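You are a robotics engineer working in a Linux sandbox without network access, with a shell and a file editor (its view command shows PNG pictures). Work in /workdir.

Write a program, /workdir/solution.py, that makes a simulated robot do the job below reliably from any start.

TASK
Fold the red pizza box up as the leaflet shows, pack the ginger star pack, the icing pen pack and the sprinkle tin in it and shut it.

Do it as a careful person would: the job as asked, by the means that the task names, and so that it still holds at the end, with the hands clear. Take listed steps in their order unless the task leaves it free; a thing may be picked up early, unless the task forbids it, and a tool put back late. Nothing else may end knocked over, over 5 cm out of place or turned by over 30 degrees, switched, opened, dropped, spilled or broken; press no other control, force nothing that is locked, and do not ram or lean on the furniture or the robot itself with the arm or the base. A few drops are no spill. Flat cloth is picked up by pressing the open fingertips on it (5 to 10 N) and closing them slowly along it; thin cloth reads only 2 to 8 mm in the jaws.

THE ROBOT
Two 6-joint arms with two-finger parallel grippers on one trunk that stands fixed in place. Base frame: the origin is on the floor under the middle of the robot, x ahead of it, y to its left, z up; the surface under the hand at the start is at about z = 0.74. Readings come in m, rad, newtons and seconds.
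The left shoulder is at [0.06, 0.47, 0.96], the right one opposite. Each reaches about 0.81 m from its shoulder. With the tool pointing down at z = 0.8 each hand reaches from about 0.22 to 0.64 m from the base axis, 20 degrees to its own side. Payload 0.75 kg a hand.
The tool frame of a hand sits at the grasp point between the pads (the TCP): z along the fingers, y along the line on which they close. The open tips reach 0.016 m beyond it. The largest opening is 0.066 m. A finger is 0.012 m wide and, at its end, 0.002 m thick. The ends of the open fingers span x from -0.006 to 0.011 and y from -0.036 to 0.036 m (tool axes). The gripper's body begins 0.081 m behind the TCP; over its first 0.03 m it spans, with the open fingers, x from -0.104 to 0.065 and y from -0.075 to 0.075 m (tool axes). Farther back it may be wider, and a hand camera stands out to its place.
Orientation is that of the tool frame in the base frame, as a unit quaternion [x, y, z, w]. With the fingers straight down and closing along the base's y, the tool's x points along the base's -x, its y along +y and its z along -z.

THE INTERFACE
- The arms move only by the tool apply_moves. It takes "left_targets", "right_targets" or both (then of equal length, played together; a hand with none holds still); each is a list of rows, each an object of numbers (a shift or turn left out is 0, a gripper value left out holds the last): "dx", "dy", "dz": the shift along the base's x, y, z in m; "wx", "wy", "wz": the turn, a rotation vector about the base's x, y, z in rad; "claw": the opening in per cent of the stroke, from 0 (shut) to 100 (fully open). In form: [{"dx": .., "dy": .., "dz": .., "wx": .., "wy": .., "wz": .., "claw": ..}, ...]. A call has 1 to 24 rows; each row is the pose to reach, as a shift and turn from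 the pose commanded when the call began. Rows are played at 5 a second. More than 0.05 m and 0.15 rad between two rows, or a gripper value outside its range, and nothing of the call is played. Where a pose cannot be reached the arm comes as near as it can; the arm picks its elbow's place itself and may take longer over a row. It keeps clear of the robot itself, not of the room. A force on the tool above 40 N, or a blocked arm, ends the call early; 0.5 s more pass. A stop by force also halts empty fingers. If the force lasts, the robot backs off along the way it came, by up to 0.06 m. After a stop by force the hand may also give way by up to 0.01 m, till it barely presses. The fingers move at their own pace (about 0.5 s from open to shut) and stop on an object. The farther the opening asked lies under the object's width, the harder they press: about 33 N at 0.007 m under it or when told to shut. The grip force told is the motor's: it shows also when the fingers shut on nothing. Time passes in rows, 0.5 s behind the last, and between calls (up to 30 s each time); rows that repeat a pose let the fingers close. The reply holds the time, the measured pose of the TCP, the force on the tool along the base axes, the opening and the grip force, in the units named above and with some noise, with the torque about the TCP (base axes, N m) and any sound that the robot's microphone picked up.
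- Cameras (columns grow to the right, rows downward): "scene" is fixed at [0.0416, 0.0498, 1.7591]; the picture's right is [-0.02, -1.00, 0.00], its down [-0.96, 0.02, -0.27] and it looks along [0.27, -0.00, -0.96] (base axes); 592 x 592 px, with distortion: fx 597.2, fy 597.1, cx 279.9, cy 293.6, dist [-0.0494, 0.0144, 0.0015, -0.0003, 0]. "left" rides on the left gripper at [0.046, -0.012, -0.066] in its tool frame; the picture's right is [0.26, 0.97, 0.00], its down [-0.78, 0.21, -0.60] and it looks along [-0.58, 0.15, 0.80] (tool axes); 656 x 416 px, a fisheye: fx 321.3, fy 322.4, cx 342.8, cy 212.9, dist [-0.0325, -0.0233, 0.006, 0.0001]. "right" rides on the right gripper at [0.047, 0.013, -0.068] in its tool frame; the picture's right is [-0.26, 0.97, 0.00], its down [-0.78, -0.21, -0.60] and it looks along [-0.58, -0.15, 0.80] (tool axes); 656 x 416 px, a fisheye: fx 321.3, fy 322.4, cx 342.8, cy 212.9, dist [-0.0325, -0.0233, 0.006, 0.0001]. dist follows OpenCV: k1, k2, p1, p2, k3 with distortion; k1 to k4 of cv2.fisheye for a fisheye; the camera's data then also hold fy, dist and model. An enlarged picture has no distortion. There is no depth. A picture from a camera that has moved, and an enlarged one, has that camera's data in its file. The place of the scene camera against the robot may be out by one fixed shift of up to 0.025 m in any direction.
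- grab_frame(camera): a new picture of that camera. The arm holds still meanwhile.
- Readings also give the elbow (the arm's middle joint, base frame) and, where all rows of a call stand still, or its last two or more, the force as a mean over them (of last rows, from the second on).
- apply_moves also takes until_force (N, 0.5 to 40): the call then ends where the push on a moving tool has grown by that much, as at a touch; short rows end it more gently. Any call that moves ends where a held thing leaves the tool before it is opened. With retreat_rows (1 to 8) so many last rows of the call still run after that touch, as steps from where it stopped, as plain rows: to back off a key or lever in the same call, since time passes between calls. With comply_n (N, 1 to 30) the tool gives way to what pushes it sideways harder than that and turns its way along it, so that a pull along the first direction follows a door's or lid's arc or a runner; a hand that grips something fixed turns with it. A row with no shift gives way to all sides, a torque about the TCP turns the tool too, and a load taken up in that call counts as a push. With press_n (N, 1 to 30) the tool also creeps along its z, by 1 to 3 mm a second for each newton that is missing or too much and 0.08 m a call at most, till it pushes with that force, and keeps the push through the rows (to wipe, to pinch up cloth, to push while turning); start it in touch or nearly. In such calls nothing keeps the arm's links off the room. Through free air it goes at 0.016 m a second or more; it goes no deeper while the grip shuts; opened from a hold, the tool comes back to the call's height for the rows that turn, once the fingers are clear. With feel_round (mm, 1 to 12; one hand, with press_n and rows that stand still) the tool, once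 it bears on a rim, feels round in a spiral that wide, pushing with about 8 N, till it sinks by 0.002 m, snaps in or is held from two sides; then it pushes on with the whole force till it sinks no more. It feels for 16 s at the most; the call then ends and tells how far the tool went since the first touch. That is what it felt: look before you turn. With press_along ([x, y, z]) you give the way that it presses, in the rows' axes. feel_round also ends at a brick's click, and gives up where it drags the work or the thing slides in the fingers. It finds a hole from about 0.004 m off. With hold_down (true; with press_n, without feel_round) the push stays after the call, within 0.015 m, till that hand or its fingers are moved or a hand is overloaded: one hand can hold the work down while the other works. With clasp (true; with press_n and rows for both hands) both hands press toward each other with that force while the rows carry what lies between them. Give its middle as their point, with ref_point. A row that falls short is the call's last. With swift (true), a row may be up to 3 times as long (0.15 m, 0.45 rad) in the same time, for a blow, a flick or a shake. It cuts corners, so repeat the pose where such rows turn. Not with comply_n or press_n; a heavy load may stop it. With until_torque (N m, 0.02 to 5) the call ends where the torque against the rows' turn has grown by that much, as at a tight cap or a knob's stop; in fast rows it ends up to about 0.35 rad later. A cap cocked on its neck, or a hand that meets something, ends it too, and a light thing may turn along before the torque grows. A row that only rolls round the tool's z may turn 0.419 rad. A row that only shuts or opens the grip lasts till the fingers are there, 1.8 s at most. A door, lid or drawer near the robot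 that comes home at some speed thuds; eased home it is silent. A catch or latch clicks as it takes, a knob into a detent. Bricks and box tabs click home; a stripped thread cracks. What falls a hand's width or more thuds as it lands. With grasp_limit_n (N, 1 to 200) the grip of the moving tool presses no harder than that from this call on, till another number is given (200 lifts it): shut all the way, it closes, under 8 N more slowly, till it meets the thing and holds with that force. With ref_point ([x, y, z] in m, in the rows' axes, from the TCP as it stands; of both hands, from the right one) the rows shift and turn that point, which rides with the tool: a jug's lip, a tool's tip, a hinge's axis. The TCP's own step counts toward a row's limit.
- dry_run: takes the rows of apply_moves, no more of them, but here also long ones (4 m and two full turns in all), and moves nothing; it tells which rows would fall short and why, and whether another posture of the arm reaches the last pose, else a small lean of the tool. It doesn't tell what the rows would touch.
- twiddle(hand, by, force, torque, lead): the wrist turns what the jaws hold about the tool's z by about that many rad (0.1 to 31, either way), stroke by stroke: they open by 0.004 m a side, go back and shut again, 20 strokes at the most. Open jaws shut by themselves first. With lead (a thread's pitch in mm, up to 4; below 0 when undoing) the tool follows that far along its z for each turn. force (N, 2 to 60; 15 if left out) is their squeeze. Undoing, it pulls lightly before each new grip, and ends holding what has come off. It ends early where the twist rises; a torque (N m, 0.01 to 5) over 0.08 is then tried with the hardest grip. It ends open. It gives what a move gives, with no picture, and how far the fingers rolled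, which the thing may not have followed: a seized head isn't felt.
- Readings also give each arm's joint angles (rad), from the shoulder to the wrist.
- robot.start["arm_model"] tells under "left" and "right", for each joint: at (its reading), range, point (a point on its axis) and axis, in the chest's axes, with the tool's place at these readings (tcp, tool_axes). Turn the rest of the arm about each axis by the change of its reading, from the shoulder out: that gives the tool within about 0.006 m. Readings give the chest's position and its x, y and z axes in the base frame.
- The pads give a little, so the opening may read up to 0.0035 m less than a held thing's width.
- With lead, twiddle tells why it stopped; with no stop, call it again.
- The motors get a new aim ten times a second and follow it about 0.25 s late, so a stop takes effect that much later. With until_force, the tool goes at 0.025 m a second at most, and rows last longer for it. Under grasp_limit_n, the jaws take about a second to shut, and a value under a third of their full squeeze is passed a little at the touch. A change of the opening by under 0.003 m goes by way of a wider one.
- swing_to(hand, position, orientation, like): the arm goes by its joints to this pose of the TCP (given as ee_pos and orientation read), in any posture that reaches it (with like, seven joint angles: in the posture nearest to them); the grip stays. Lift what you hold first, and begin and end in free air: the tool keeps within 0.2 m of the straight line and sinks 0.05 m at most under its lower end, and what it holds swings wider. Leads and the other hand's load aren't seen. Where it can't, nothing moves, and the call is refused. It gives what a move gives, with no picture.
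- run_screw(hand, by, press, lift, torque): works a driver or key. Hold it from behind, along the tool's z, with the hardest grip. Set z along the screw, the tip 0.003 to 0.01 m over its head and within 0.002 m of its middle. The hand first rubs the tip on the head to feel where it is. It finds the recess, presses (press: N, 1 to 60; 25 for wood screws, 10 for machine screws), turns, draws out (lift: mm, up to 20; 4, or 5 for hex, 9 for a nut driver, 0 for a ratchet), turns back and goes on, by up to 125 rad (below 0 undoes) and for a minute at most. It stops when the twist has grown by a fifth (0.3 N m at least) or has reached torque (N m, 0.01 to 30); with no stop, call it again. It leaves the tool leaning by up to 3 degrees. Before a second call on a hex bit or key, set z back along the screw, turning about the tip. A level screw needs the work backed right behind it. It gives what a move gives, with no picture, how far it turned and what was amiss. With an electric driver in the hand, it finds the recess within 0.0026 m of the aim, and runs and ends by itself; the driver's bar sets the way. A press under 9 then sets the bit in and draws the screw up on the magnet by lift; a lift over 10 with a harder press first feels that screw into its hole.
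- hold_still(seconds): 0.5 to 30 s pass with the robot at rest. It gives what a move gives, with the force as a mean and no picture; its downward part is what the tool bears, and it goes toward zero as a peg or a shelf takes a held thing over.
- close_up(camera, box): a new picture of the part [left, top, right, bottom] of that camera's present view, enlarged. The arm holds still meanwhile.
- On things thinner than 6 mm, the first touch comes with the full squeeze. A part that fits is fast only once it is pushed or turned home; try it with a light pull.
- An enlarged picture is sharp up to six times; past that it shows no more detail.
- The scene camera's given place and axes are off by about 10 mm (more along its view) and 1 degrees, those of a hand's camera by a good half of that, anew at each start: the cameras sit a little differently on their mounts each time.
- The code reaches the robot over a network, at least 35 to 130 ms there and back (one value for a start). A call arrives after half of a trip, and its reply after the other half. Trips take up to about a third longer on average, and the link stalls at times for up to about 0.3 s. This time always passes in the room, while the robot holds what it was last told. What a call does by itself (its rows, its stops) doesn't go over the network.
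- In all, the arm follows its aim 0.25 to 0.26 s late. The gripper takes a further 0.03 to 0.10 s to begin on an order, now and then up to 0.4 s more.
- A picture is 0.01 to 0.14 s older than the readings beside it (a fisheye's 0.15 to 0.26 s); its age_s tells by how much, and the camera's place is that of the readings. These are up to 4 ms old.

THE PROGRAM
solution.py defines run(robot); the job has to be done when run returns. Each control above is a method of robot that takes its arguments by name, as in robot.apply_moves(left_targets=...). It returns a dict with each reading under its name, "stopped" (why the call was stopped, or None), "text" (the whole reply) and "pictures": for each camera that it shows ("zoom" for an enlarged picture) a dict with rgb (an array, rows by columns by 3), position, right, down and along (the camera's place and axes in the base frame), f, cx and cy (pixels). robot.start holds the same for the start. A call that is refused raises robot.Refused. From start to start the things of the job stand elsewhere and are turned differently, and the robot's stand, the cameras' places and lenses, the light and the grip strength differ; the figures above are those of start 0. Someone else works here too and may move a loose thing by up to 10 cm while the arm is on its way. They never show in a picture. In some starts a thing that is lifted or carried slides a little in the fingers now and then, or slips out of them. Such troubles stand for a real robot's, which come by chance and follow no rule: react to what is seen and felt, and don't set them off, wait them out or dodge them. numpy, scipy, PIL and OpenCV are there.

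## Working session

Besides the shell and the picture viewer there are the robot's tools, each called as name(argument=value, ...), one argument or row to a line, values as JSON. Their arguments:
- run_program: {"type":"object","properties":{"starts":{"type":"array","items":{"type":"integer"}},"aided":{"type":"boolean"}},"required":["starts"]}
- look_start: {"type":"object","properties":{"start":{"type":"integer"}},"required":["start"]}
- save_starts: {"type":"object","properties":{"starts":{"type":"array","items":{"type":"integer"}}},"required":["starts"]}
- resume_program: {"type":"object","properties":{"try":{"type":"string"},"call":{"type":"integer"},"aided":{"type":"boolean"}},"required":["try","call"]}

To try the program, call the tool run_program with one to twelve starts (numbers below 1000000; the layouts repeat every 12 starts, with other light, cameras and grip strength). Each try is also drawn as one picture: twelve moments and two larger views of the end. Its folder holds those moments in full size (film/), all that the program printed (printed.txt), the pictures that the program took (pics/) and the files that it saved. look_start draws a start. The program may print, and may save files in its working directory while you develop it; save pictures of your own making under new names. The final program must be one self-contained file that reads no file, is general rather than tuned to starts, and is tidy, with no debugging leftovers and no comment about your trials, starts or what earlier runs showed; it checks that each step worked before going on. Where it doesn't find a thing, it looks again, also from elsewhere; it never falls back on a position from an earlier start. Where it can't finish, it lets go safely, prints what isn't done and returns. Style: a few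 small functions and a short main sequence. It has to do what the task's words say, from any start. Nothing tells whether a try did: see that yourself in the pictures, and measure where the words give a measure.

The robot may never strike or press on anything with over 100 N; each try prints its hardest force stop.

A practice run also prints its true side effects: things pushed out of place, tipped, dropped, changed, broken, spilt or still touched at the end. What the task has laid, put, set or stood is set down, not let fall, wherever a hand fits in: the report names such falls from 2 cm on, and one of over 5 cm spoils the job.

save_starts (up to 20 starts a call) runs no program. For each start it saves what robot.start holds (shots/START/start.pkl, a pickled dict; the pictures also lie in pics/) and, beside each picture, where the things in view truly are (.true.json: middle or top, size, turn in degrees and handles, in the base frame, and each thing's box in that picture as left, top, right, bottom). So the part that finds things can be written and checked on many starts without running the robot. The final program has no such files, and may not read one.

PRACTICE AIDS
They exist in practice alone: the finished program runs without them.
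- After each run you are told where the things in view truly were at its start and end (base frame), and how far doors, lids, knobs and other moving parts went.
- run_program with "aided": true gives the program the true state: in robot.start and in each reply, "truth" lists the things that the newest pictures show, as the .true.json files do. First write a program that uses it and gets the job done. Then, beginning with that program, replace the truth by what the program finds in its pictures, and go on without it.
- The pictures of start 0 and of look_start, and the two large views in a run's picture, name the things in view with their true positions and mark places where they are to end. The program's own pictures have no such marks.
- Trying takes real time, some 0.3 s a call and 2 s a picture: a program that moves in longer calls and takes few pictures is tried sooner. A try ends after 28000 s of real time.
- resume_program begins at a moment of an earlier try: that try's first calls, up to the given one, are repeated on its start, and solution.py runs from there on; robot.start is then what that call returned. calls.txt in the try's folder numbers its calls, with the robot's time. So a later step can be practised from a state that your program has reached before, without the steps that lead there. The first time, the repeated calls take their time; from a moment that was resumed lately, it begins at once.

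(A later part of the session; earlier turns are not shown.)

run_program(
  starts=[103,98,44,68,108,109,110,111,112,114],
  aided=true,
)

```text
start 103: the program ran to its end; ended at 2365 s after 1084 calls; force stops 0; side effects: none; picture: runs/057_start103/film.png
truly, at the start (base frame, m): red pizza box middle [0.446, -0.072, 0.741], turned 169.0 degrees; ginger star pack middle [0.693, 0.25, 0.753], turned 75.0 degrees; red pizza box inside top [0.446, -0.073, 0.743], turned 169.0 degrees; icing pen pack middle [0.541, 0.273, 0.75], turned -53.0 degrees; sprinkle tin middle [0.38, 0.269, 0.753], turned -17.0 degrees; red pizza box right side middle [0.34, -0.051, 0.741], turned to -0.0 degrees (shut 90.0, open 0.0); red pizza box right front ear middle [0.361, 0.059, 0.741], turned to -0.0 degrees (shut 90.0, open 0.0); red pizza box front wall middle [0.467, 0.039, 0.741], turned to -0.0 degrees (shut 90.0, open 0.0); red pizza box right back ear middle [0.319, -0.162, 0.741], turned to 0.0 degrees (shut 90.0, open 0.0); red pizza box wall top middle [0.473, 0.069, 0.741], turned to -0.0 degrees (shut 90.0, open 0.0); red pizza box back wall middle [0.424, -0.183, 0.741], turned to -0.0 degrees (shut 90.0, open 0.0); red pizza box inner wall middle [0.479, 0.098, 0.741], turned to -0.0 degrees (shut 90.0, open 0.0); red pizza box left side middle [0.552, -0.092, 0.741], turned to -0.0 degrees (shut 90.0, open 0.0); red pizza box left front ear middle [0.573, 0.018, 0.741], turned to -0.0 degrees (shut 90.0, open 0.0); red pizza box left back ear middle [0.531, -0.203, 0.741], turned to 0.0 degrees (shut 90.0, open 0.0); red pizza box right lid wing middle [0.307, -0.274, 0.741], turned to 0.0 degrees (shut 90.0, open 0.0)
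truly, at the end (base frame, m): red pizza box inside top [0.401, 0.075, 0.743], turned -179.0 degrees; red pizza box wall top middle [0.399, 0.16, 0.794], turned to 91.2 degrees (shut 90.0, open 0.0); red pizza box front wall middle [0.399, 0.163, 0.768], turned to 89.5 degrees (shut 90.0, open 0.0); red pizza box lid flap middle [0.4, 0.152, 0.775], turned to 88.0 degrees (shut 90.0, open 0.0); red pizza box inner wall middle [0.399, 0.156, 0.768], turned to 88.0 degrees (shut 90.0, open 0.0); red pizza box right lid wing middle [0.325, 0.072, 0.775], turned to 92.8 degrees (shut 90.0, open 0.0); red pizza box right side middle [0.319, 0.075, 0.768], turned to 89.6 degrees (shut 90.0, open 0.0); red pizza box lid middle [0.401, 0.069, 0.796], turned to 91.6 degrees (shut 90.0, open 0.0); red pizza box left side middle [0.482, 0.078, 0.768], turned to 89.4 degrees (shut 90.0, open 0.0)
truly, parts that move: red pizza box right side turns from 90 (shut) to 0 (open) degrees: -0 at the start, -0 to 150.6 on the way, 89.6 at the end; red pizza box right front ear turns from 90 (shut) to 0 (open) degrees: -0 at the start, -37.6 to 166.1 on the way, 89.6 at the end; red pizza box front wall turns from 90 (shut) to 0 (open) degrees: -0 at the start, -0.1 to 90.5 on the way, 89.5 at the end; red pizza box right back ear turns from 90 (shut) to 0 (open) degrees: 0 at the start, -38 to 163.2 on the way, 90.3 at the end; red pizza box wall top turns from 90 (shut) to 0 (open) degrees: -0 at the start, -0.3 to 96.1 on the way, 91.2 at the end; red pizza box back wall turns from 90 (shut) to 0 (open) degrees: -0 at the start, -0.8 to 90.5 on the way, 87.6 at the end; red pizza box inner wall turns from 90 (shut) to 0 (open) degrees: -0 at the start, -0.2 to 100.4 on the way, 88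 at the end; red pizza box left side turns from 90 (shut) to 0 (open) degrees: -0 at the start, -0 to 160.4 on the way, 89.4 at the end
The box is folded, packed and shut.

start 98: the program ran to its end; ended at 2349 s after 1117 calls; force stops 1, the hardest at 40 N; side effects: none; picture: runs/057_start98/film.png
truly, at the start (base frame, m): red pizza box middle [0.4, -0.038, 0.742], turned -159.0 degrees; ginger star pack middle [0.544, 0.254, 0.753], turned 81.0 degrees; red pizza box inside top [0.4, -0.04, 0.743], turned -159.0 degrees; icing pen pack middle [0.452, 0.254, 0.75], turned -88.0 degrees; sprinkle tin middle [0.369, 0.246, 0.753], turned 172.0 degrees; red pizza box right front ear middle [0.259, 0.028, 0.741], turned to 0.0 degrees (shut 90.0, open 0.0); red pizza box right side middle [0.299, -0.077, 0.742], turned to 0.0 degrees (shut 90.0, open 0.0); red pizza box front wall middle [0.359, 0.067, 0.741], turned to 0.0 degrees (shut 90.0, open 0.0); red pizza box wall top middle [0.349, 0.095, 0.741], turned to 0.0 degrees (shut 90.0, open 0.0); red pizza box inner wall middle [0.338, 0.123, 0.741], turned to 0.0 degrees (shut 90.0, open 0.0); red pizza box right back ear middle [0.339, -0.182, 0.742], turned to 0.0 degrees (shut 90.0, open 0.0); red pizza box back wall middle [0.44, -0.144, 0.742], turned to -0.0 degrees (shut 90.0, open 0.0); red pizza box left front ear middle [0.46, 0.105, 0.741], turned to 0.0 degrees (shut 90.0, open 0.0); red pizza box left side middle [0.501, 0.0, 0.742], turned to 0.0 degrees (shut 90.0, open 0.0); red pizza box left back ear middle [0.541, -0.105, 0.742], turned to 0.0 degrees (shut 90.0, open 0.0); red pizza box right lid wing middle [0.389, -0.283, 0.742], turned to 0.0 degrees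 (shut 90.0, open 0.0)
truly, at the end (base frame, m): red pizza box middle [0.392, 0.07, 0.741], turned -178.0 degrees; red pizza box inside top [0.392, 0.068, 0.743], turned -178.0 degrees; red pizza box wall top middle [0.39, 0.153, 0.794], turned to 90.8 degrees (shut 90.0, open 0.0); red pizza box front wall middle [0.39, 0.156, 0.768], turned to 89.5 degrees (shut 90.0, open 0.0); red pizza box lid flap middle [0.39, 0.145, 0.775], turned to 88.3 degrees (shut 90.0, open 0.0); red pizza box right lid wing middle [0.316, 0.064, 0.775], turned to 92.5 degrees (shut 90.0, open 0.0); red pizza box right side middle [0.311, 0.067, 0.768], turned to 90.1 degrees (shut 90.0, open 0.0); red pizza box lid middle [0.392, 0.063, 0.796], turned to 91.3 degrees (shut 90.0, open 0.0); red pizza box left side middle [0.474, 0.072, 0.768], turned to 89.6 degrees (shut 90.0, open 0.0); red pizza box right back ear middle [0.342, -0.015, 0.768], turned to 91.1 degrees (shut 90.0, open 0.0)
truly, parts that move: red pizza box right front ear turns from 90 (shut) to 0 (open) degrees: 0 at the start, -52.4 to 165.8 on the way, 89.6 at the end; red pizza box right side turns from 90 (shut) to 0 (open) degrees: 0 at the start, 0 to 154.6 on the way, 90.1 at the end; red pizza box front wall turns from 90 (shut) to 0 (open) degrees: 0 at the start, -0.1 to 90.5 on the way, 89.5 at the end; red pizza box wall top turns from 90 (shut) to 0 (open) degrees: 0 at the start, -0.2 to 97.3 on the way, 90.8 at the end; red pizza box inner wall turns from 90 (shut) to 0 (open) degrees: 0 at the start, -0.1 to 100.7 on the way, 88.4 at the end; red pizza box right back ear turns from 90 (shut) to 0 (open) degrees: 0 at the start, -52.8 to 164.7 on the way, 91.1 at the end; red pizza box back wall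 turns from 90 (shut) to 0 (open) degrees: -0 at the start, -1.1 to 90.5 on the way, 87.7 at the end; red pizza box left front ear turns from 90 (shut) to 0 (open) degrees: 0 at the start, -42.7 to 164.4 on the way, 89.6 at the end
The box is folded, packed and shut.

start 44: the program ran to its end; ended at 2908 s after 1437 calls; force stops 1, the hardest at 40 N; side effects: none; picture: runs/057_start44/film.png
truly, at the start (base frame, m): red pizza box middle [0.422, -0.311, 0.741], turned 130.0 degrees; ginger star pack middle [0.634, -0.083, 0.753], turned 172.0 degrees; red pizza box inside top [0.421, -0.312, 0.743], turned 130.0 degrees; icing pen pack middle [0.435, -0.067, 0.75], turned 125.0 degrees; sprinkle tin middle [0.508, -0.017, 0.753], turned 161.0 degrees; red pizza box back wall middle [0.335, -0.383, 0.741], turned to -0.0 degrees (shut 90.0, open 0.0); leaflet middle [0.534, -0.526, 0.873], turned -137.0 degrees; red pizza box left back ear middle [0.404, -0.466, 0.741], turned to 0.0 degrees (shut 90.0, open 0.0); red pizza box left side middle [0.491, -0.394, 0.741], turned to -0.0 degrees (shut 90.0, open 0.0); red pizza box right back ear middle [0.266, -0.3, 0.741], turned to 0.0 degrees (shut 90.0, open 0.0); red pizza box right side middle [0.353, -0.228, 0.741], turned to -0.0 degrees (shut 90.0, open 0.0); red pizza box lid middle [0.252, -0.452, 0.741], turned to 0.0 degrees (shut 90.0, open 0.0); red pizza box front wall middle [0.509, -0.239, 0.741], turned to -0.0 degrees (shut 90.0, open 0.0); red pizza box left lid wing middle [0.311, -0.53, 0.741], turned to 0.0 degrees (shut 90.0, open 0.0); red pizza box left front ear middle [0.578, -0.322, 0.741], turned to -0.0 degrees (shut 90.0, open 0.0); red pizza box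 wall top middle [0.532, -0.22, 0.741], turned to -0.0 degrees (shut 90.0, open 0.0)
truly, at the end (base frame, m): red pizza box middle [0.463, -0.011, 0.741], turned 178.0 degrees; leaflet middle [0.534, -0.527, 0.873], turned -137.0 degrees; red pizza box right back ear middle [0.408, -0.093, 0.768], turned to 90.2 degrees (shut 90.0, open 0.0); red pizza box wall top middle [0.466, 0.072, 0.795], turned to 84.7 degrees (shut 90.0, open 0.0); red pizza box back wall middle [0.46, -0.099, 0.768], turned to 87.4 degrees (shut 90.0, open 0.0); red pizza box front wall middle [0.466, 0.075, 0.768], turned to 89.5 degrees (shut 90.0, open 0.0); red pizza box lid flap middle [0.466, 0.064, 0.781], turned to 89.6 degrees (shut 90.0, open 0.0); red pizza box inner wall middle [0.466, 0.068, 0.769], turned to 94.5 degrees (shut 90.0, open 0.0); red pizza box left back ear middle [0.512, -0.097, 0.768], turned to 89.9 degrees (shut 90.0, open 0.0)
truly, parts that move: red pizza box back wall turns from 90 (shut) to 0 (open) degrees: -0 at the start, -0.9 to 90.5 on the way, 87.4 at the end; red pizza box left back ear turns from 90 (shut) to 0 (open) degrees: 0 at the start, -52.5 to 165.5 on the way, 89.9 at the end; red pizza box left side turns from 90 (shut) to 0 (open) degrees: -0 at the start, -0 to 154.8 on the way, 89.7 at the end; red pizza box right back ear turns from 90 (shut) to 0 (open) degrees: 0 at the start, -53.9 to 165 on the way, 90.2 at the end; red pizza box right side turns from 90 (shut) to 0 (open) degrees: -0 at the start, -0 to 154.9 on the way, 90.3 at the end; red pizza box lid turns from 90 (shut) to 0 (open) degrees: 0 at the start, -0.9 to 89.5 on the way, 89.5 at the end; red pizza box front wall turns from 90 (shut) to 0 (open) degrees: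 -0 at the start, -0.1 to 90.5 on the way, 89.5 at the end; red pizza box left lid wing turns from 90 (shut) to 0 (open) degrees: 0 at the start, 0 to 161.2 on the way, 95.4 at the end
The box is folded, packed and shut.

start 68: the program ran to its end; ended at 1126 s after 562 calls; force stops 0; side effects: none; picture: runs/057_start68/film.png
truly, at the start (base frame, m): red pizza box middle [0.422, -0.311, 0.741], turned 130.0 degrees; ginger star pack middle [0.634, -0.083, 0.753], turned 172.0 degrees; red pizza box inside top [0.421, -0.312, 0.743], turned 130.0 degrees; icing pen pack middle [0.435, -0.067, 0.75], turned 125.0 degrees; sprinkle tin middle [0.508, -0.017, 0.753], turned 161.0 degrees; red pizza box right front ear middle [0.44, -0.156, 0.741], turned to -0.0 degrees (shut 90.0, open 0.0); leaflet middle [0.534, -0.526, 0.873], turned -137.0 degrees; red pizza box back wall middle [0.335, -0.383, 0.741], turned to -0.0 degrees (shut 90.0, open 0.0); red pizza box left back ear middle [0.404, -0.466, 0.741], turned to 0.0 degrees (shut 90.0, open 0.0); red pizza box left side middle [0.491, -0.394, 0.741], turned to -0.0 degrees (shut 90.0, open 0.0); red pizza box right side middle [0.353, -0.228, 0.741], turned to -0.0 degrees (shut 90.0, open 0.0); red pizza box right back ear middle [0.266, -0.3, 0.741], turned to 0.0 degrees (shut 90.0, open 0.0); red pizza box lid middle [0.252, -0.452, 0.741], turned to 0.0 degrees (shut 90.0, open 0.0); red pizza box left lid wing middle [0.311, -0.53, 0.741], turned to 0.0 degrees (shut 90.0, open 0.0); red pizza box front wall middle [0.509, -0.239, 0.741], turned to -0.0 degrees (shut 90.0, open 0.0); red pizza box left front ear middle [0.578, -0.322, 0.741], turned to -0.0 degrees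 (shut 90.0, open 0.0)
truly, at the end (base frame, m): red pizza box middle [0.417, -0.28, 0.741], turned 129.0 degrees; ginger star pack middle [0.634, -0.083, 0.753], turned 172.0 degrees; red pizza box inside top [0.415, -0.281, 0.743], turned 129.0 degrees; icing pen pack middle [0.435, -0.067, 0.75], turned 125.0 degrees; sprinkle tin middle [0.508, -0.017, 0.753], turned 161.0 degrees; red pizza box left back ear middle [0.385, -0.419, 0.768], turned to -10.3 degrees (shut 90.0, open 0.0); red pizza box right back ear middle [0.276, -0.285, 0.768], turned to 0.3 degrees (shut 90.0, open 0.0); red pizza box lid middle [0.244, -0.419, 0.741], turned to -0.0 degrees (shut 90.0, open 0.0); red pizza box back wall middle [0.328, -0.351, 0.741], turned to -0.0 degrees (shut 90.0, open 0.0); red pizza box left lid wing middle [0.303, -0.497, 0.742], turned to 0.2 degrees (shut 90.0, open 0.0); red pizza box right lid wing middle [0.18, -0.345, 0.742], turned to 0.4 degrees (shut 90.0, open 0.0); red pizza box left side middle [0.469, -0.345, 0.768], turned to 86.5 degrees (shut 90.0, open 0.0); red pizza box lid flap middle [0.164, -0.484, 0.742], turned to 0.0 degrees (shut 90.0, open 0.0); red pizza box right side middle [0.363, -0.214, 0.768], turned to 83.6 degrees (shut 90.0, open 0.0); leaflet middle [0.534, -0.527, 0.873], turned -137.0 degrees; red pizza box left front ear middle [0.559, -0.278, 0.768], turned to -10.3 degrees (shut 90.0, open 0.0)
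truly, parts that move: red pizza box right front ear turns from 90 (shut) to 0 (open) degrees: -0 at the start, -14.4 to 0.6 on the way, 0.5 at the end; red pizza box back wall turns from 90 (shut) to 0 (open) degrees: -0 at the start, -0.5 to 0.2 on the way, -0 at the end; red pizza box left back ear turns from 90 (shut) to 0 (open) degrees: 0 at the start, -27.2 to 0.6 on the way, -10.3 at the end; red pizza box left side turns from 90 (shut) to 0 (open) degrees: -0 at the start, -0 to 146.1 on the way, 86.5 at the end; red pizza box right side turns from 90 (shut) to 0 (open) degrees: -0 at the start, -0 to 141.6 on the way, 83.6 at the end; red pizza box right back ear turns from 90 (shut) to 0 (open) degrees: 0 at the start, -14.4 to 0.4 on the way, 0.3 at the end; red pizza box lid turns from 90 (shut) to 0 (open) degrees: 0 at the start, -0.1 to 0.2 on the way, -0 at the end; red pizza box left lid wing turns from 90 (shut) to 0 (open) degrees: 0 at the start, 0 to 0.2 on the way, 0.2 at the end
Stopped, because the hands cannot get there. Not done: the sides, the ears, the front wall, the lid's wings and flap, packing, shutting the lid.

start 108: the program ran to its end; ended at 2422 s after 1133 calls; force stops 0; side effects: none; picture: runs/057_start108/film.png
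truly, at the start (base frame, m): red pizza box middle [0.315, -0.044, 0.741], turned -179.0 degrees; ginger star pack middle [0.548, 0.277, 0.753], turned -11.0 degrees; red pizza box inside top [0.315, -0.046, 0.743], turned -179.0 degrees; icing pen pack middle [0.316, 0.277, 0.75], turned -98.0 degrees; sprinkle tin middle [0.231, 0.228, 0.753], turned -39.0 degrees; red pizza box left side middle [0.423, -0.041, 0.741], turned to -0.0 degrees (shut 90.0, open 0.0); red pizza box front wall middle [0.312, 0.069, 0.741], turned to -0.0 degrees (shut 90.0, open 0.0); red pizza box back wall middle [0.317, -0.157, 0.741], turned to -0.0 degrees (shut 90.0, open 0.0); red pizza box left front ear middle [0.42, 0.071, 0.741], turned to -0.0 degrees (shut 90.0, open 0.0); red pizza box left back ear middle [0.425, -0.154, 0.741], turned to 0.0 degrees (shut 90.0, open 0.0); red pizza box right side middle [0.206, -0.046, 0.741], turned to -0.0 degrees (shut 90.0, open 0.0); red pizza box wall top middle [0.311, 0.099, 0.741], turned to -0.0 degrees (shut 90.0, open 0.0); red pizza box inner wall middle [0.311, 0.129, 0.741], turned to -0.0 degrees (shut 90.0, open 0.0); red pizza box right front ear middle [0.204, 0.066, 0.741], turned to -0.0 degrees (shut 90.0, open 0.0); red pizza box right back ear middle [0.209, -0.159, 0.741], turned to 0.0 degrees (shut 90.0, open 0.0); red pizza box lid middle [0.32, -0.265, 0.741], turned to 0.0 degrees (shut 90.0, open 0.0)
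truly, at the end (base frame, m): red pizza box middle [0.395, 0.074, 0.741], turned -179.0 degrees; red pizza box inside top [0.395, 0.072, 0.743], turned -179.0 degrees; red pizza box wall top middle [0.394, 0.157, 0.795], turned to 89.3 degrees (shut 90.0, open 0.0); red pizza box front wall middle [0.394, 0.161, 0.768], turned to 89.5 degrees (shut 90.0, open 0.0); red pizza box lid flap middle [0.394, 0.149, 0.776], turned to 88.3 degrees (shut 90.0, open 0.0); red pizza box right lid wing middle [0.319, 0.07, 0.776], turned to 91.7 degrees (shut 90.0, open 0.0); red pizza box right side middle [0.314, 0.073, 0.768], turned to 89.9 degrees (shut 90.0, open 0.0); red pizza box lid middle [0.395, 0.067, 0.796], turned to 91.3 degrees (shut 90.0, open 0.0); red pizza box left side middle [0.477, 0.075, 0.768], turned to 90.0 degrees (shut 90.0, open 0.0)
truly, parts that move: red pizza box left side turns from 90 (shut) to 0 (open) degrees: -0 at the start, -0 to 161.3 on the way, 90 at the end; red pizza box front wall turns from 90 (shut) to 0 (open) degrees: -0 at the start, -0.1 to 90.5 on the way, 89.5 at the end; red pizza box back wall turns from 90 (shut) to 0 (open) degrees: -0 at the start, -0.5 to 90.5 on the way, 87.6 at the end; red pizza box left front ear turns from 90 (shut) to 0 (open) degrees: -0 at the start, -74 to 162.5 on the way, 89.6 at the end; red pizza box left back ear turns from 90 (shut) to 0 (open) degrees: 0 at the start, -74.4 to 161.6 on the way, 90.2 at the end; red pizza box right side turns from 90 (shut) to 0 (open) degrees: -0 at the start, -0 to 151.6 on the way, 89.9 at the end; red pizza box wall top turns from 90 (shut) to 0 (open) degrees: -0 at the start, -0.2 to 96.8 on the way, 89.3 at the end; red pizza box inner wall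 turns from 90 (shut) to 0 (open) degrees: -0 at the start, -0.1 to 100.6 on the way, 89.9 at the end
The box is folded, packed and shut.

start 109: the program ran to its end; ended at 2212 s after 1059 calls; force stops 0; side effects: none; picture: runs/057_start109/film.png
truly, at the start (base frame, m): red pizza box middle [0.404, -0.022, 0.741], turned -171.0 degrees; ginger star pack middle [0.613, 0.357, 0.753], turned 110.0 degrees; red pizza box inside top [0.404, -0.024, 0.743], turned -171.0 degrees; icing pen pack middle [0.491, 0.359, 0.75], turned -100.0 degrees; sprinkle tin middle [0.314, 0.254, 0.753], turned 58.0 degrees; red pizza box right side middle [0.297, -0.039, 0.741], turned to -0.0 degrees (shut 90.0, open 0.0); red pizza box right front ear middle [0.279, 0.072, 0.741], turned to -0.0 degrees (shut 90.0, open 0.0); red pizza box front wall middle [0.386, 0.09, 0.741], turned to -0.0 degrees (shut 90.0, open 0.0); red pizza box right back ear middle [0.315, -0.15, 0.741], turned to 0.0 degrees (shut 90.0, open 0.0); red pizza box back wall middle [0.422, -0.134, 0.741], turned to -0.0 degrees (shut 90.0, open 0.0); red pizza box wall top middle [0.381, 0.119, 0.741], turned to -0.0 degrees (shut 90.0, open 0.0); red pizza box left side middle [0.511, -0.005, 0.741], turned to -0.0 degrees (shut 90.0, open 0.0); red pizza box inner wall middle [0.376, 0.148, 0.741], turned to -0.0 degrees (shut 90.0, open 0.0); red pizza box left front ear middle [0.492, 0.106, 0.741], turned to -0.0 degrees (shut 90.0, open 0.0); red pizza box left back ear middle [0.528, -0.116, 0.741], turned to 0.0 degrees (shut 90.0, open 0.0); red pizza box lid middle [0.439, -0.24, 0.741], turned to 0.0 degrees (shut 90.0, open 0.0)
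truly, at the end (base frame, m): red pizza box middle [0.393, 0.079, 0.741], turned -180.0 degrees; red pizza box inside top [0.393, 0.077, 0.743], turned -180.0 degrees; red pizza box wall top middle [0.392, 0.162, 0.795], turned to 89.4 degrees (shut 90.0, open 0.0); red pizza box front wall middle [0.392, 0.165, 0.768], turned to 89.5 degrees (shut 90.0, open 0.0); red pizza box lid flap middle [0.392, 0.154, 0.777], turned to 88.8 degrees (shut 90.0, open 0.0); red pizza box right lid wing middle [0.317, 0.075, 0.776], turned to 93.4 degrees (shut 90.0, open 0.0); red pizza box right side middle [0.312, 0.078, 0.768], turned to 90.8 degrees (shut 90.0, open 0.0); red pizza box lid middle [0.393, 0.071, 0.797], turned to 90.6 degrees (shut 90.0, open 0.0); red pizza box left side middle [0.474, 0.079, 0.768], turned to 91.0 degrees (shut 90.0, open 0.0)
truly, parts that move: red pizza box right side turns from 90 (shut) to 0 (open) degrees: -0 at the start, -0 to 154 on the way, 90.8 at the end; red pizza box right front ear turns from 90 (shut) to 0 (open) degrees: -0 at the start, -50.5 to 164 on the way, 89.6 at the end; red pizza box front wall turns from 90 (shut) to 0 (open) degrees: -0 at the start, -0.1 to 90.5 on the way, 89.5 at the end; red pizza box right back ear turns from 90 (shut) to 0 (open) degrees: 0 at the start, -50.9 to 164.6 on the way, 91.1 at the end; red pizza box back wall turns from 90 (shut) to 0 (open) degrees: -0 at the start, -1.1 to 90.5 on the way, 87.6 at the end; red pizza box wall top turns from 90 (shut) to 0 (open) degrees: -0 at the start, -0.2 to 97 on the way, 89.4 at the end; red pizza box left side turns from 90 (shut) to 0 (open) degrees: -0 at the start, -0 to 154.4 on the way, 91 at the end; red pizza box inner wall turns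 from 90 (shut) to 0 (open) degrees: -0 at the start, -0.2 to 106.8 on the way, 89.9 at the end
The box is folded, packed and shut.

start 110: the program ran to its end; ended at 2383 s after 1122 calls; force stops 1, the hardest at 41 N; side effects: none; picture: runs/057_start110/film.png
truly, at the start (base frame, m): red pizza box middle [0.4, -0.038, 0.742], turned -159.0 degrees; ginger star pack middle [0.544, 0.254, 0.753], turned 81.0 degrees; red pizza box inside top [0.4, -0.04, 0.743], turned -159.0 degrees; icing pen pack middle [0.452, 0.254, 0.75], turned -88.0 degrees; sprinkle tin middle [0.369, 0.246, 0.753], turned 172.0 degrees; red pizza box right side middle [0.299, -0.077, 0.742], turned to 0.0 degrees (shut 90.0, open 0.0); red pizza box front wall middle [0.359, 0.067, 0.741], turned to 0.0 degrees (shut 90.0, open 0.0); red pizza box right front ear middle [0.259, 0.028, 0.741], turned to 0.0 degrees (shut 90.0, open 0.0); red pizza box wall top middle [0.349, 0.095, 0.741], turned to 0.0 degrees (shut 90.0, open 0.0); red pizza box back wall middle [0.44, -0.144, 0.742], turned to -0.0 degrees (shut 90.0, open 0.0); red pizza box right back ear middle [0.339, -0.182, 0.742], turned to 0.0 degrees (shut 90.0, open 0.0); red pizza box left side middle [0.501, 0.0, 0.742], turned to 0.0 degrees (shut 90.0, open 0.0); red pizza box inner wall middle [0.338, 0.123, 0.741], turned to 0.0 degrees (shut 90.0, open 0.0); red pizza box left front ear middle [0.46, 0.105, 0.741], turned to 0.0 degrees (shut 90.0, open 0.0); red pizza box left back ear middle [0.541, -0.105, 0.742], turned to 0.0 degrees (shut 90.0, open 0.0); red pizza box lid middle [0.479, -0.245, 0.742], turned to 0.0 degrees (shut 90.0, open 0.0)
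truly, at the end (base frame, m): red pizza box middle [0.395, 0.07, 0.741], turned -179.0 degrees; red pizza box inside top [0.395, 0.068, 0.743], turned -179.0 degrees; red pizza box wall top middle [0.394, 0.153, 0.795], turned to 90.3 degrees (shut 90.0, open 0.0); red pizza box front wall middle [0.393, 0.156, 0.768], turned to 89.5 degrees (shut 90.0, open 0.0); red pizza box lid flap middle [0.394, 0.145, 0.778], turned to 89.1 degrees (shut 90.0, open 0.0); red pizza box inner wall middle [0.394, 0.149, 0.768], turned to 88.9 degrees (shut 90.0, open 0.0); red pizza box right lid wing middle [0.32, 0.065, 0.777], turned to 94.7 degrees (shut 90.0, open 0.0); red pizza box right side middle [0.314, 0.068, 0.768], turned to 90.1 degrees (shut 90.0, open 0.0); red pizza box lid middle [0.395, 0.062, 0.797], turned to 90.4 degrees (shut 90.0, open 0.0); red pizza box left side middle [0.476, 0.071, 0.768], turned to 90.0 degrees (shut 90.0, open 0.0)
truly, parts that move: red pizza box right side turns from 90 (shut) to 0 (open) degrees: 0 at the start, 0 to 154.5 on the way, 90.1 at the end; red pizza box front wall turns from 90 (shut) to 0 (open) degrees: 0 at the start, -0.1 to 90.5 on the way, 89.5 at the end; red pizza box right front ear turns from 90 (shut) to 0 (open) degrees: 0 at the start, -52.1 to 164.5 on the way, 89.6 at the end; red pizza box wall top turns from 90 (shut) to 0 (open) degrees: 0 at the start, -0.2 to 97.3 on the way, 90.3 at the end; red pizza box back wall turns from 90 (shut) to 0 (open) degrees: -0 at the start, -0.8 to 90.5 on the way, 87.6 at the end; red pizza box right back ear turns from 90 (shut) to 0 (open) degrees: 0 at the start, -52.4 to 163.9 on the way, 91.5 at the end; red pizza box left side turns from 90 (shut) to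 0 (open) degrees: 0 at the start, 0 to 160.7 on the way, 90 at the end; red pizza box inner wall turns from 90 (shut) to 0 (open) degrees: 0 at the start, -0.2 to 110.8 on the way, 88.9 at the end
The box is folded, packed and shut.

start 111: the program ran to its end; ended at 2251 s after 1064 calls; force stops 0; side effects: none; picture: runs/057_start111/film.png
truly, at the start (base frame, m): red pizza box middle [0.384, -0.041, 0.741], turned -149.0 degrees; ginger star pack middle [0.553, 0.266, 0.753], turned -147.0 degrees; red pizza box inside top [0.385, -0.043, 0.743], turned -149.0 degrees; icing pen pack middle [0.414, 0.316, 0.75], turned -27.0 degrees; sprinkle tin middle [0.292, 0.272, 0.753], turned 170.0 degrees; red pizza box right side middle [0.291, -0.097, 0.741], turned to -0.0 degrees (shut 90.0, open 0.0); red pizza box front wall middle [0.326, 0.056, 0.741], turned to -0.0 degrees (shut 90.0, open 0.0); red pizza box right front ear middle [0.234, 0.0, 0.741], turned to -0.0 degrees (shut 90.0, open 0.0); red pizza box wall top middle [0.311, 0.082, 0.741], turned to -0.0 degrees (shut 90.0, open 0.0); red pizza box back wall middle [0.442, -0.139, 0.741], turned to -0.0 degrees (shut 90.0, open 0.0); red pizza box left side middle [0.477, 0.014, 0.741], turned to -0.0 degrees (shut 90.0, open 0.0); red pizza box right back ear middle [0.349, -0.193, 0.741], turned to 0.0 degrees (shut 90.0, open 0.0); red pizza box inner wall middle [0.296, 0.107, 0.741], turned to -0.0 degrees (shut 90.0, open 0.0); red pizza box left front ear middle [0.419, 0.111, 0.741], turned to -0.0 degrees (shut 90.0, open 0.0); red pizza box left back ear middle [0.535, -0.083, 0.741], turned to 0.0 degrees (shut 90.0, open 0.0); red pizza box lid middle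 [0.497, -0.231, 0.741], turned to 0.0 degrees (shut 90.0, open 0.0)
truly, at the end (base frame, m): red pizza box middle [0.393, 0.081, 0.741], turned -179.0 degrees; red pizza box inside top [0.393, 0.079, 0.743], turned -179.0 degrees; red pizza box wall top middle [0.392, 0.164, 0.794], turned to 91.1 degrees (shut 90.0, open 0.0); red pizza box front wall middle [0.392, 0.168, 0.768], turned to 89.5 degrees (shut 90.0, open 0.0); red pizza box lid flap middle [0.392, 0.156, 0.774], turned to 88.0 degrees (shut 90.0, open 0.0); red pizza box right lid wing middle [0.318, 0.077, 0.775], turned to 96.2 degrees (shut 90.0, open 0.0); red pizza box right side middle [0.312, 0.08, 0.768], turned to 90.6 degrees (shut 90.0, open 0.0); red pizza box lid middle [0.393, 0.074, 0.795], turned to 91.7 degrees (shut 90.0, open 0.0); red pizza box left side middle [0.475, 0.082, 0.768], turned to 89.6 degrees (shut 90.0, open 0.0)
truly, parts that move: red pizza box right side turns from 90 (shut) to 0 (open) degrees: -0 at the start, -0 to 152.4 on the way, 90.6 at the end; red pizza box front wall turns from 90 (shut) to 0 (open) degrees: -0 at the start, -0.1 to 90.5 on the way, 89.5 at the end; red pizza box right front ear turns from 90 (shut) to 0 (open) degrees: -0 at the start, -44.7 to 167.5 on the way, 89.6 at the end; red pizza box wall top turns from 90 (shut) to 0 (open) degrees: -0 at the start, -0.2 to 97.5 on the way, 91.1 at the end; red pizza box back wall turns from 90 (shut) to 0 (open) degrees: -0 at the start, -0.9 to 90.5 on the way, 87.7 at the end; red pizza box left side turns from 90 (shut) to 0 (open) degrees: -0 at the start, -0 to 149.1 on the way, 89.6 at the end; red pizza box right back ear turns from 90 (shut) to 0 (open) degrees: 0 at the start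, -45 to 164.6 on the way, 91.7 at the end; red pizza box inner wall turns from 90 (shut) to 0 (open) degrees: -0 at the start, -0.2 to 108.5 on the way, 88.2 at the end
The box is folded, packed and shut.

start 112: the program ran to its end; ended at 2346 s after 1117 calls; force stops 2, the hardest at 40 N; side effects: none; picture: runs/057_start112/film.png
truly, at the start (base frame, m): red pizza box middle [0.502, -0.028, 0.741], turned -179.0 degrees; ginger star pack middle [0.563, 0.31, 0.753], turned -33.0 degrees; red pizza box inside top [0.502, -0.03, 0.743], turned -179.0 degrees; icing pen pack middle [0.384, 0.37, 0.75], turned 95.0 degrees; sprinkle tin middle [0.35, 0.214, 0.753], turned -160.0 degrees; red pizza box right side middle [0.394, -0.029, 0.741], turned to -0.0 degrees (shut 90.0, open 0.0); red pizza box right front ear middle [0.393, 0.083, 0.741], turned to -0.0 degrees (shut 90.0, open 0.0); red pizza box right back ear middle [0.395, -0.142, 0.741], turned to 0.0 degrees (shut 90.0, open 0.0); red pizza box front wall middle [0.501, 0.085, 0.741], turned to -0.0 degrees (shut 90.0, open 0.0); red pizza box back wall middle [0.503, -0.141, 0.741], turned to -0.0 degrees (shut 90.0, open 0.0); red pizza box wall top middle [0.5, 0.115, 0.741], turned to -0.0 degrees (shut 90.0, open 0.0); red pizza box right lid wing middle [0.406, -0.254, 0.741], turned to 0.0 degrees (shut 90.0, open 0.0); red pizza box inner wall middle [0.5, 0.145, 0.741], turned to -0.0 degrees (shut 90.0, open 0.0); red pizza box lid middle [0.504, -0.249, 0.741], turned to 0.0 degrees (shut 90.0, open 0.0); red pizza box left side middle [0.61, -0.027, 0.741], turned to -0.0 degrees (shut 90.0, open 0.0); red pizza box left front ear middle [0.609, 0.086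, 0.741], turned to -0.0 degrees (shut 90.0, open 0.0)
truly, at the end (base frame, m): red pizza box middle [0.414, 0.069, 0.741], turned 180.0 degrees; red pizza box inside top [0.414, 0.067, 0.743], turned 180.0 degrees; red pizza box wall top middle [0.415, 0.153, 0.794], turned to 91.1 degrees (shut 90.0, open 0.0); red pizza box front wall middle [0.415, 0.156, 0.768], turned to 89.5 degrees (shut 90.0, open 0.0); red pizza box inner wall middle [0.415, 0.149, 0.768], turned to 88.1 degrees (shut 90.0, open 0.0); red pizza box lid flap middle [0.415, 0.144, 0.772], turned to 87.3 degrees (shut 90.0, open 0.0); red pizza box right side middle [0.333, 0.069, 0.768], turned to 89.9 degrees (shut 90.0, open 0.0); red pizza box right lid wing middle [0.339, 0.066, 0.774], turned to 96.6 degrees (shut 90.0, open 0.0); red pizza box lid middle [0.414, 0.062, 0.794], turned to 92.4 degrees (shut 90.0, open 0.0); red pizza box left side middle [0.496, 0.069, 0.768], turned to 89.9 degrees (shut 90.0, open 0.0)
truly, parts that move: red pizza box right side turns from 90 (shut) to 0 (open) degrees: -0 at the start, -0 to 153.2 on the way, 89.9 at the end; red pizza box right front ear turns from 90 (shut) to 0 (open) degrees: -0 at the start, -47.6 to 164.4 on the way, 89.6 at the end; red pizza box right back ear turns from 90 (shut) to 0 (open) degrees: 0 at the start, -48 to 164.5 on the way, 89.5 at the end; red pizza box front wall turns from 90 (shut) to 0 (open) degrees: -0 at the start, -0 to 90.5 on the way, 89.5 at the end; red pizza box back wall turns from 90 (shut) to 0 (open) degrees: -0 at the start, -0.8 to 90.5 on the way, 87.6 at the end; red pizza box wall top turns from 90 (shut) to 0 (open) degrees: -0 at the start, -0.4 to 96.2 on the way, 91.1 at the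 end; red pizza box right lid wing turns from 90 (shut) to 0 (open) degrees: 0 at the start, 0 to 162.1 on the way, 96.6 at the end; red pizza box inner wall turns from 90 (shut) to 0 (open) degrees: -0 at the start, -0.1 to 99.5 on the way, 88.1 at the end
The box is folded, packed and shut.

start 114: the program ran to its end; ended at 2634 s after 1213 calls; force stops 2, the hardest at 43 N; side effects: none; picture: runs/057_start114/film.png
truly, at the start (base frame, m): red pizza box middle [0.462, -0.006, 0.741], turned 158.0 degrees; ginger star pack middle [0.604, 0.327, 0.753], turned 57.0 degrees; red pizza box inside top [0.461, -0.007, 0.743], turned 158.0 degrees; icing pen pack middle [0.462, 0.302, 0.75], turned 149.0 degrees; sprinkle tin middle [0.34, 0.28, 0.753], turned 26.0 degrees; red pizza box right back ear middle [0.32, -0.071, 0.741], turned to 0.0 degrees (shut 90.0, open 0.0); red pizza box right side middle [0.361, 0.034, 0.741], turned to -0.0 degrees (shut 90.0, open 0.0); red pizza box back wall middle [0.42, -0.111, 0.741], turned to -0.0 degrees (shut 90.0, open 0.0); red pizza box right lid wing middle [0.288, -0.179, 0.741], turned to 0.0 degrees (shut 90.0, open 0.0); red pizza box right front ear middle [0.402, 0.139, 0.741], turned to -0.0 degrees (shut 90.0, open 0.0); red pizza box lid middle [0.38, -0.211, 0.741], turned to 0.0 degrees (shut 90.0, open 0.0); red pizza box front wall middle [0.503, 0.1, 0.741], turned to -0.0 degrees (shut 90.0, open 0.0); red pizza box wall top middle [0.514, 0.128, 0.741], turned to -0.0 degrees (shut 90.0, open 0.0); red pizza box left back ear middle [0.521, -0.15, 0.741], turned to 0.0 degrees (shut 90.0, open 0.0); red pizza box left side middle [0.562, -0.045, 0.741], turned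 to -0.0 degrees (shut 90.0, open 0.0); red pizza box inner wall middle [0.525, 0.155, 0.741], turned to -0.0 degrees (shut 90.0, open 0.0)
truly, at the end (base frame, m): red pizza box middle [0.4, 0.065, 0.741], turned -179.0 degrees; red pizza box inside top [0.4, 0.063, 0.743], turned -179.0 degrees; red pizza box wall top middle [0.399, 0.149, 0.794], turned to 91.7 degrees (shut 90.0, open 0.0); red pizza box front wall middle [0.399, 0.152, 0.768], turned to 89.5 degrees (shut 90.0, open 0.0); red pizza box lid flap middle [0.399, 0.14, 0.773], turned to 87.7 degrees (shut 90.0, open 0.0); red pizza box right lid wing middle [0.325, 0.061, 0.774], turned to 95.5 degrees (shut 90.0, open 0.0); red pizza box right side middle [0.319, 0.064, 0.768], turned to 90.0 degrees (shut 90.0, open 0.0); red pizza box lid middle [0.4, 0.058, 0.795], turned to 91.9 degrees (shut 90.0, open 0.0); red pizza box left side middle [0.482, 0.066, 0.768], turned to 89.7 degrees (shut 90.0, open 0.0); red pizza box right back ear middle [0.349, -0.018, 0.768], turned to 91.0 degrees (shut 90.0, open 0.0)
truly, parts that move: red pizza box right back ear turns from 90 (shut) to 0 (open) degrees: 0 at the start, -52.7 to 164.4 on the way, 91 at the end; red pizza box right side turns from 90 (shut) to 0 (open) degrees: -0 at the start, -0 to 154.5 on the way, 90 at the end; red pizza box back wall turns from 90 (shut) to 0 (open) degrees: -0 at the start, -1 to 90.6 on the way, 87.7 at the end; red pizza box right lid wing turns from 90 (shut) to 0 (open) degrees: 0 at the start, 0 to 160.6 on the way, 95.5 at the end; red pizza box right front ear turns from 90 (shut) to 0 (open) degrees: -0 at the start, -52.3 to 164.6 on the way, 89.6 at the end; red pizza box lid turns from 90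 (shut) to 0 (open) degrees: 0 at the start, -15.3 to 91.9 on the way, 91.9 at the end; red pizza box front wall turns from 90 (shut) to 0 (open) degrees: -0 at the start, -0.1 to 90.5 on the way, 89.5 at the end; red pizza box wall top turns from 90 (shut) to 0 (open) degrees: -0 at the start, -0.1 to 96.6 on the way, 91.7 at the end
The box is folded, packed and shut.
```

```bash
cd /workdir; cut -c1-220 runs/057_start68/log.txt; for f in runs/057_start*/log.txt; do echo "$(dirname $f | cut -c6-)"; grep -A2 '^ *ajar' $f | cut -c1-250 | sed 's/=> .*| T/T/'; done
```

```text
began 12:08:16
[  0   0 -11  56 -35  12  -1  -1  -1   2   6   0   7   0  -1  -4  -6  15]
[ 21   0   1 -45  31  -1   1   6   3  -2   4   8   2   4   7   9  -2  -7]
 => #0 t152 q0.88 428 -302 -49  | T  | err  
table 0.276 -44 [[0.636, -0.071, 3.016], [0.436, -0.058, 2.196], [0.509, -0.007, 1.603]]
 [goal 0.376 -0.32 -0.862]drag_box => #1 t172 q0.80 375 -319 -49  | T  | err  
raise_flap side- c0 w61 G0, c0 w58 G0, c0 w55 G3, l0 w51 G0, => #2 t225 q0.80 382 -327 -49 side-=-1 | T side-=0 | err  
 [goal 0.376 -0.32 -0.858]drag_box => #3 t239 q0.78 375 -317 -49  | T  | err  
raise_flap side- c0 w60 G1, c0 w56 G0, c0 w55 G4, l1 w51 G0, => #4 t293 q0.79 380 -324 -50 side-=0 | T side-=1 | err  
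raise_flap side- c1 w61 G1, c1 w58 G4, c1 w56 G5, l0 w51 G0, => #5 t346 q0.79 386 -333 -50 side-=-1 | T side-=0 | err  
 [goal 0.377 -0.32 -0.88]drag_box => #6 t361 q0.79 377 -319 -50  | T  | err  
raise_flap side- c0 w61 G4, c0 w58 G7, c0 w56 G9, l14 w50 G0, => #7 t415 q0.78 384 -327 -50 side-=13 | T side-=14 | err  
 [goal 0.377 -0.32 -0.873]drag_box => #8 t429 q0.78 374 -318 -49  | T  | err  
raise_flap side- c14 w57 G1, c14 w55 G5, l58 w51 G0, => #9 t482 q0.77 380 -326 -49 side-=26 | T side-=26 | err  
raise_flap side- c26 w55 G1, c26 w51 G2, c27 w50 G7, l75 w41 G0, => #10 t537 q0.79 392 -340 -49 side-=39 | T side-=39 | err  
 [goal 0.375 -0.32 -0.855]drag_box => #11 t552 q0.76 378 -320 -49  | T  | err  
raise_flap side- o128 w15 G1, => #12 t604 q0.79 385 -330 -49 side-=67 | T side-=66 | err  
 [goal 0.386 -0.31 -0.856]drag_box => #13 t618 q0.79 386 -305 -48  | T  | err  
 [goal 0.395 -0.31 -0.843]drag_box => #14 t632 q0.80 397 -311 -49  | T  | err  
raise_flap side- o140 w23 G6, d142 w23 G4, => #15 t693 q0.84 404 -320 -49 side-=84 | T side-=84 | err  
 [goal 0.422 -0.28 -0.873]carry_box => #16 t734 q0.87 421 -280 -51  | T  | err  
raise_flap side+ c0 w60 G2, c0 w59 G6, c0 w57 G11, l2 w50 G0, => #17 t774 q0.85 417 -275 -51 side+=0 | T side+=2 | err  
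 [goal 0.412 -0.29 -0.873]carry_box => #18 t817 q0.84 412 -292 -50  | T  | err  
raise_flap side+ c2 w61 G5, c2 w60 G7, c2 w58 G13, l51 w54 G3, => #19 t861 q0.81 404 -281 -52 side+=20 | T side+=22 | err  
 [goal 0.432 -0.28 -0.873]carry_box => #20 t902 q0.87 430 -281 -51  | T  | err  
raise_flap side+ c22 w58 G4, l75 w49 G4, => #21 t938 q0.86 422 -273 -52 side+=36 | T side+=36 | err  
 [goal 0.432 -0.28 -0.873]carry_box => #22 t979 q0.89 431 -280 -51  | T  | err  
raise_flap side+ o120 w14 G0, => #23 t1015 q0.86 421 -268 -51 side+=63 | T side+=63 | err  
 [goal 0.432 -0.28 -0.873]carry_box => #24 t1056 q0.88 431 -282 -51  | T  | err  
raise_flap side+ o142 w23 G8, d146 w22 G5, => #25 t1100 q0.82 423 -271 -50 side+=87 | T ear+-=-10 side+=86 ear++=-10 | err  ear+-=13
 #26 err(-2 -0 1) [saw 0.818] [c -0.5]
END t1126 real1097 ear+-=-10 side+=86 side-=84 ear++=-10 true [-17. 293.] z13 yaw43 tilt0 true [-154.  148.] z10 yaw-4 tilt0 true [-147.  236.] z13 yaw32 tilt0
057_start103
     ajar back=90 lid=51 | r [ -1 -72  62] e[-2  3 -2] w52 G1 F[-3 -4  5] (90 54 68: -0 7) (90 56 68: 25 2) (90 56 105: 29 1) (90 58 116: 29 1) (90 65 118: 29 1) (90 71 113: 30 1) (90 80 115: 22 0) (90 80 109: 24 0)
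     tucked lid=80 flap=109 | l [ 3 60 69] e[ 1  1 -1] w31 G1 F[-1  1  3]
     shut lid=90 flap=90 | l [ 2 70 56] e[0 2 0] w26 G1 F[ 0 -1 17] T back=88 lid=92 | err  ear-+=-4 ear--=4 top=-11 ear+-=4 flap=-16
057_start108
     ajar back=90 lid=56 | r [  0 -71  58] e[-2  3 -5] w51 G1 F[-3 -3  5] (90 59 70: -17 12) (90 59 70: 17 7) (90 60 103: 19 -0) (90 61 111: 23 -1) (90 65 115: 29 -0) (90 72 116: 28 -1) (90 79 111: 25 -1) (90 79 110: 25 -1)
     tucked lid=79 flap=110 | l [ 4 58 71] e[ 1 -1  1] w31 G2 F[ 0 -1  2]
     shut lid=90 flap=91 | l [ 1 70 56] e[-2  2  0] w26 G1 F[-1 -1 17] T back=88 lid=91 | err [ 3 -3  0] ear+-=5 top=-10 ear-+=-5 ear--=6 lid=6 flap=-16
057_start109
     ajar back=90 lid=54 | r [  1 -70  61] e[-1  3 -3] w51 G1 F[-2 -3  6] (90 56 74: -9 12) (90 56 74: 25 6) (90 58 101: 23 1) (90 60 108: 28 1) (90 65 112: 29 1) (90 72 111: 28 1) (90 78 107: 25 1) (90 78 107: 25 1)
     tucked lid=78 flap=107 | l [ 4 61 72] e[2 0 2] w31 G1 F[1 1 3]
     shut lid=90 flap=90 | l [ 3 72 55] e[ 0  3 -1] w26 G0 F[-2 -1 13] T back=88 lid=91 | err [ 2 -3  0] ear-+=-4 ear--=4 top=-4 ear+-=5 lid=9 flap=-10
057_start110
     ajar back=90 lid=54 | r [  0 -69  61] e[-1  1 -2] w51 G1 F[-2 -6  7] (90 55 78: -5 8) (90 55 78: 26 4) (90 56 106: 28 0) (90 59 115: 30 -0) (90 65 118: 30 -0) (90 71 119: 29 -0) (90 79 114: 25 -0) (90 79 114: 25 -0)
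     tucked lid=79 flap=114 | l [ 2 57 71] e[ 0 -3  0] w31 G1 F[1 0 3]
     shut lid=90 flap=91 | l [ 0 69 57] e[-2  0  1] w26 G1 F[-1 -2 17] T back=88 lid=90 | err [ 2 -3  0] top=-11 ear+-=5 flap=-9
057_start111
     ajar back=90 lid=53 | r [ -1 -71  61] e[-2  3 -3] w51 G1 F[-2 -4  5] (90 56 68: -9 11) (90 56 68: 24 3) (89 59 100: 21 -0) (89 62 109: 21 -0) (88 66 110: 28 -0) (88 73 112: 27 -0) (88 80 106: 24 -1) (88 80 106: 24 -1)
     tucked lid=80 flap=106 | l [ 2 59 74] e[0 0 4] w31 G0 F[2 0 2]
     shut lid=90 flap=90 | l [-1 71 56] e[-4  3  0] w26 G0 F[-1 -1 12] T back=88 lid=92 | err  front=4 ear-+=-4 top=-9 ear--=4 inner=4 ear+-=7 flap=-19
057_start112
     ajar back=90 lid=52 | r [ -1 -73  60] e[-2  2 -3] w51 G1 F[-3 -4  6] (90 55 66: -7 10) (90 56 66: 23 2) (89 58 104: 25 0) (87 62 108: 26 -0) (87 69 112: 26 -0) (87 74 110: 29 -1) (87 81 104: 27 -1) (87 82 105: 24 -1)
     tucked back=87 lid=82 flap=105 | l [ 0 58 72] e[ 0 -1  2] w32 G1 F[-1  2  2]
     shut ear--=90 lid=92 flap=88 | l [-2 68 57] e[-2  1  1] w26 G0 F[-2 -1 14] T back=88 lid=92 | err  ear--=4 front=4 top=-10 inner=4 flap=-20 ear+-=6
057_start114
     ajar lid=-10 flap=72 | r [   5 -162  194] e[0 0 0] w56 G0 F[ 0  0 -2]
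     shut back=72 flap=69 | l [ 22 135 114] e[43 28 25] w0 G24 F[ 6 -1 -3] T back=31 lid=-15 | err [ 2 -3  0] ear--=4 back=-17 ear-+=-4 lid=26 top=-14 ear+-=4 inner=4 flap=8
 [goal 0.4 0.06 0]carry_box T  | err [ 1 -3  0] ear--=6 back=-11 ear-+=-4 lid=23 top=-14 ear+-=4 inner=4 flap=8
--
     ajar back=90 lid=51 | r [ -1 -73  62] e[-3  3 -2] w52 G1 F[-3 -5  6] (90 53 68: 0 7) (90 56 68: 24 1) (90 57 106: 28 0) (90 59 112: 30 -1) (89 66 116: 29 -1) (89 73 115: 28 -1) (89 80 110: 25 -1) (89 80 110: 25 -1)
     tucked lid=80 flap=110 | l [ 3 57 71] e[ 1 -1  1] w31 G2 F[0 1 1]
     shut lid=91 flap=89 | l [ 1 70 56] e[-1  3  0] w26 G1 F[ 1 -2 14] T back=88 lid=92 | err [ 2 -3  0] ear--=7 ear-+=-4 lid=7 top=-15 ear+-=5 inner=4 flap=-11
057_start44
     ajar back=90 lid=54 | r [ -2 -71  61] e[-2  2 -2] w51 G0 F[-3 -4  5] [c 0.5] (90 57 71: -15 12) (90 57 71: 20 7) (90 57 103: 18 1) (90 58 114: 26 0) (90 63 117: 27 0) (90 69 120: 29 0) (90 77 116: 26 0) (90 77 114: 25 0)
     tucked lid=77 flap=114 | l [ 0 58 76] e[ 1 -2  6] w31 G1 F[-2  2  3]
     shut lid=89 flap=91 | l [-2 68 58] e[-1  0  2] w26 G1 F[ 3 -6 12] T back=87 lid=90 | err  lid=10 flap=-16
057_start68
057_start98
     ajar back=90 lid=53 | r [ -1 -71  61] e[-2  2 -2] w52 G1 F[-3 -4  6] (90 56 70: -9 12) (90 56 70: 24 5) (90 57 102: 24 1) (90 59 111: 28 1) (90 64 114: 29 0) (90 72 114: 27 0) (90 78 109: 25 0) (90 78 109: 24 0)
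     tucked lid=78 flap=109 | l [ 1 60 73] e[ 0 -1  3] w31 G2 F[1 0 2]
     shut lid=90 flap=90 | l [-1 71 56] e[-2  3  0] w27 G0 F[ 0  0 11] T back=88 lid=91 | err [ 1 -3  0] ear-+=-4 top=-13 ear--=5 ear+-=6 lid=9 flap=-18
```

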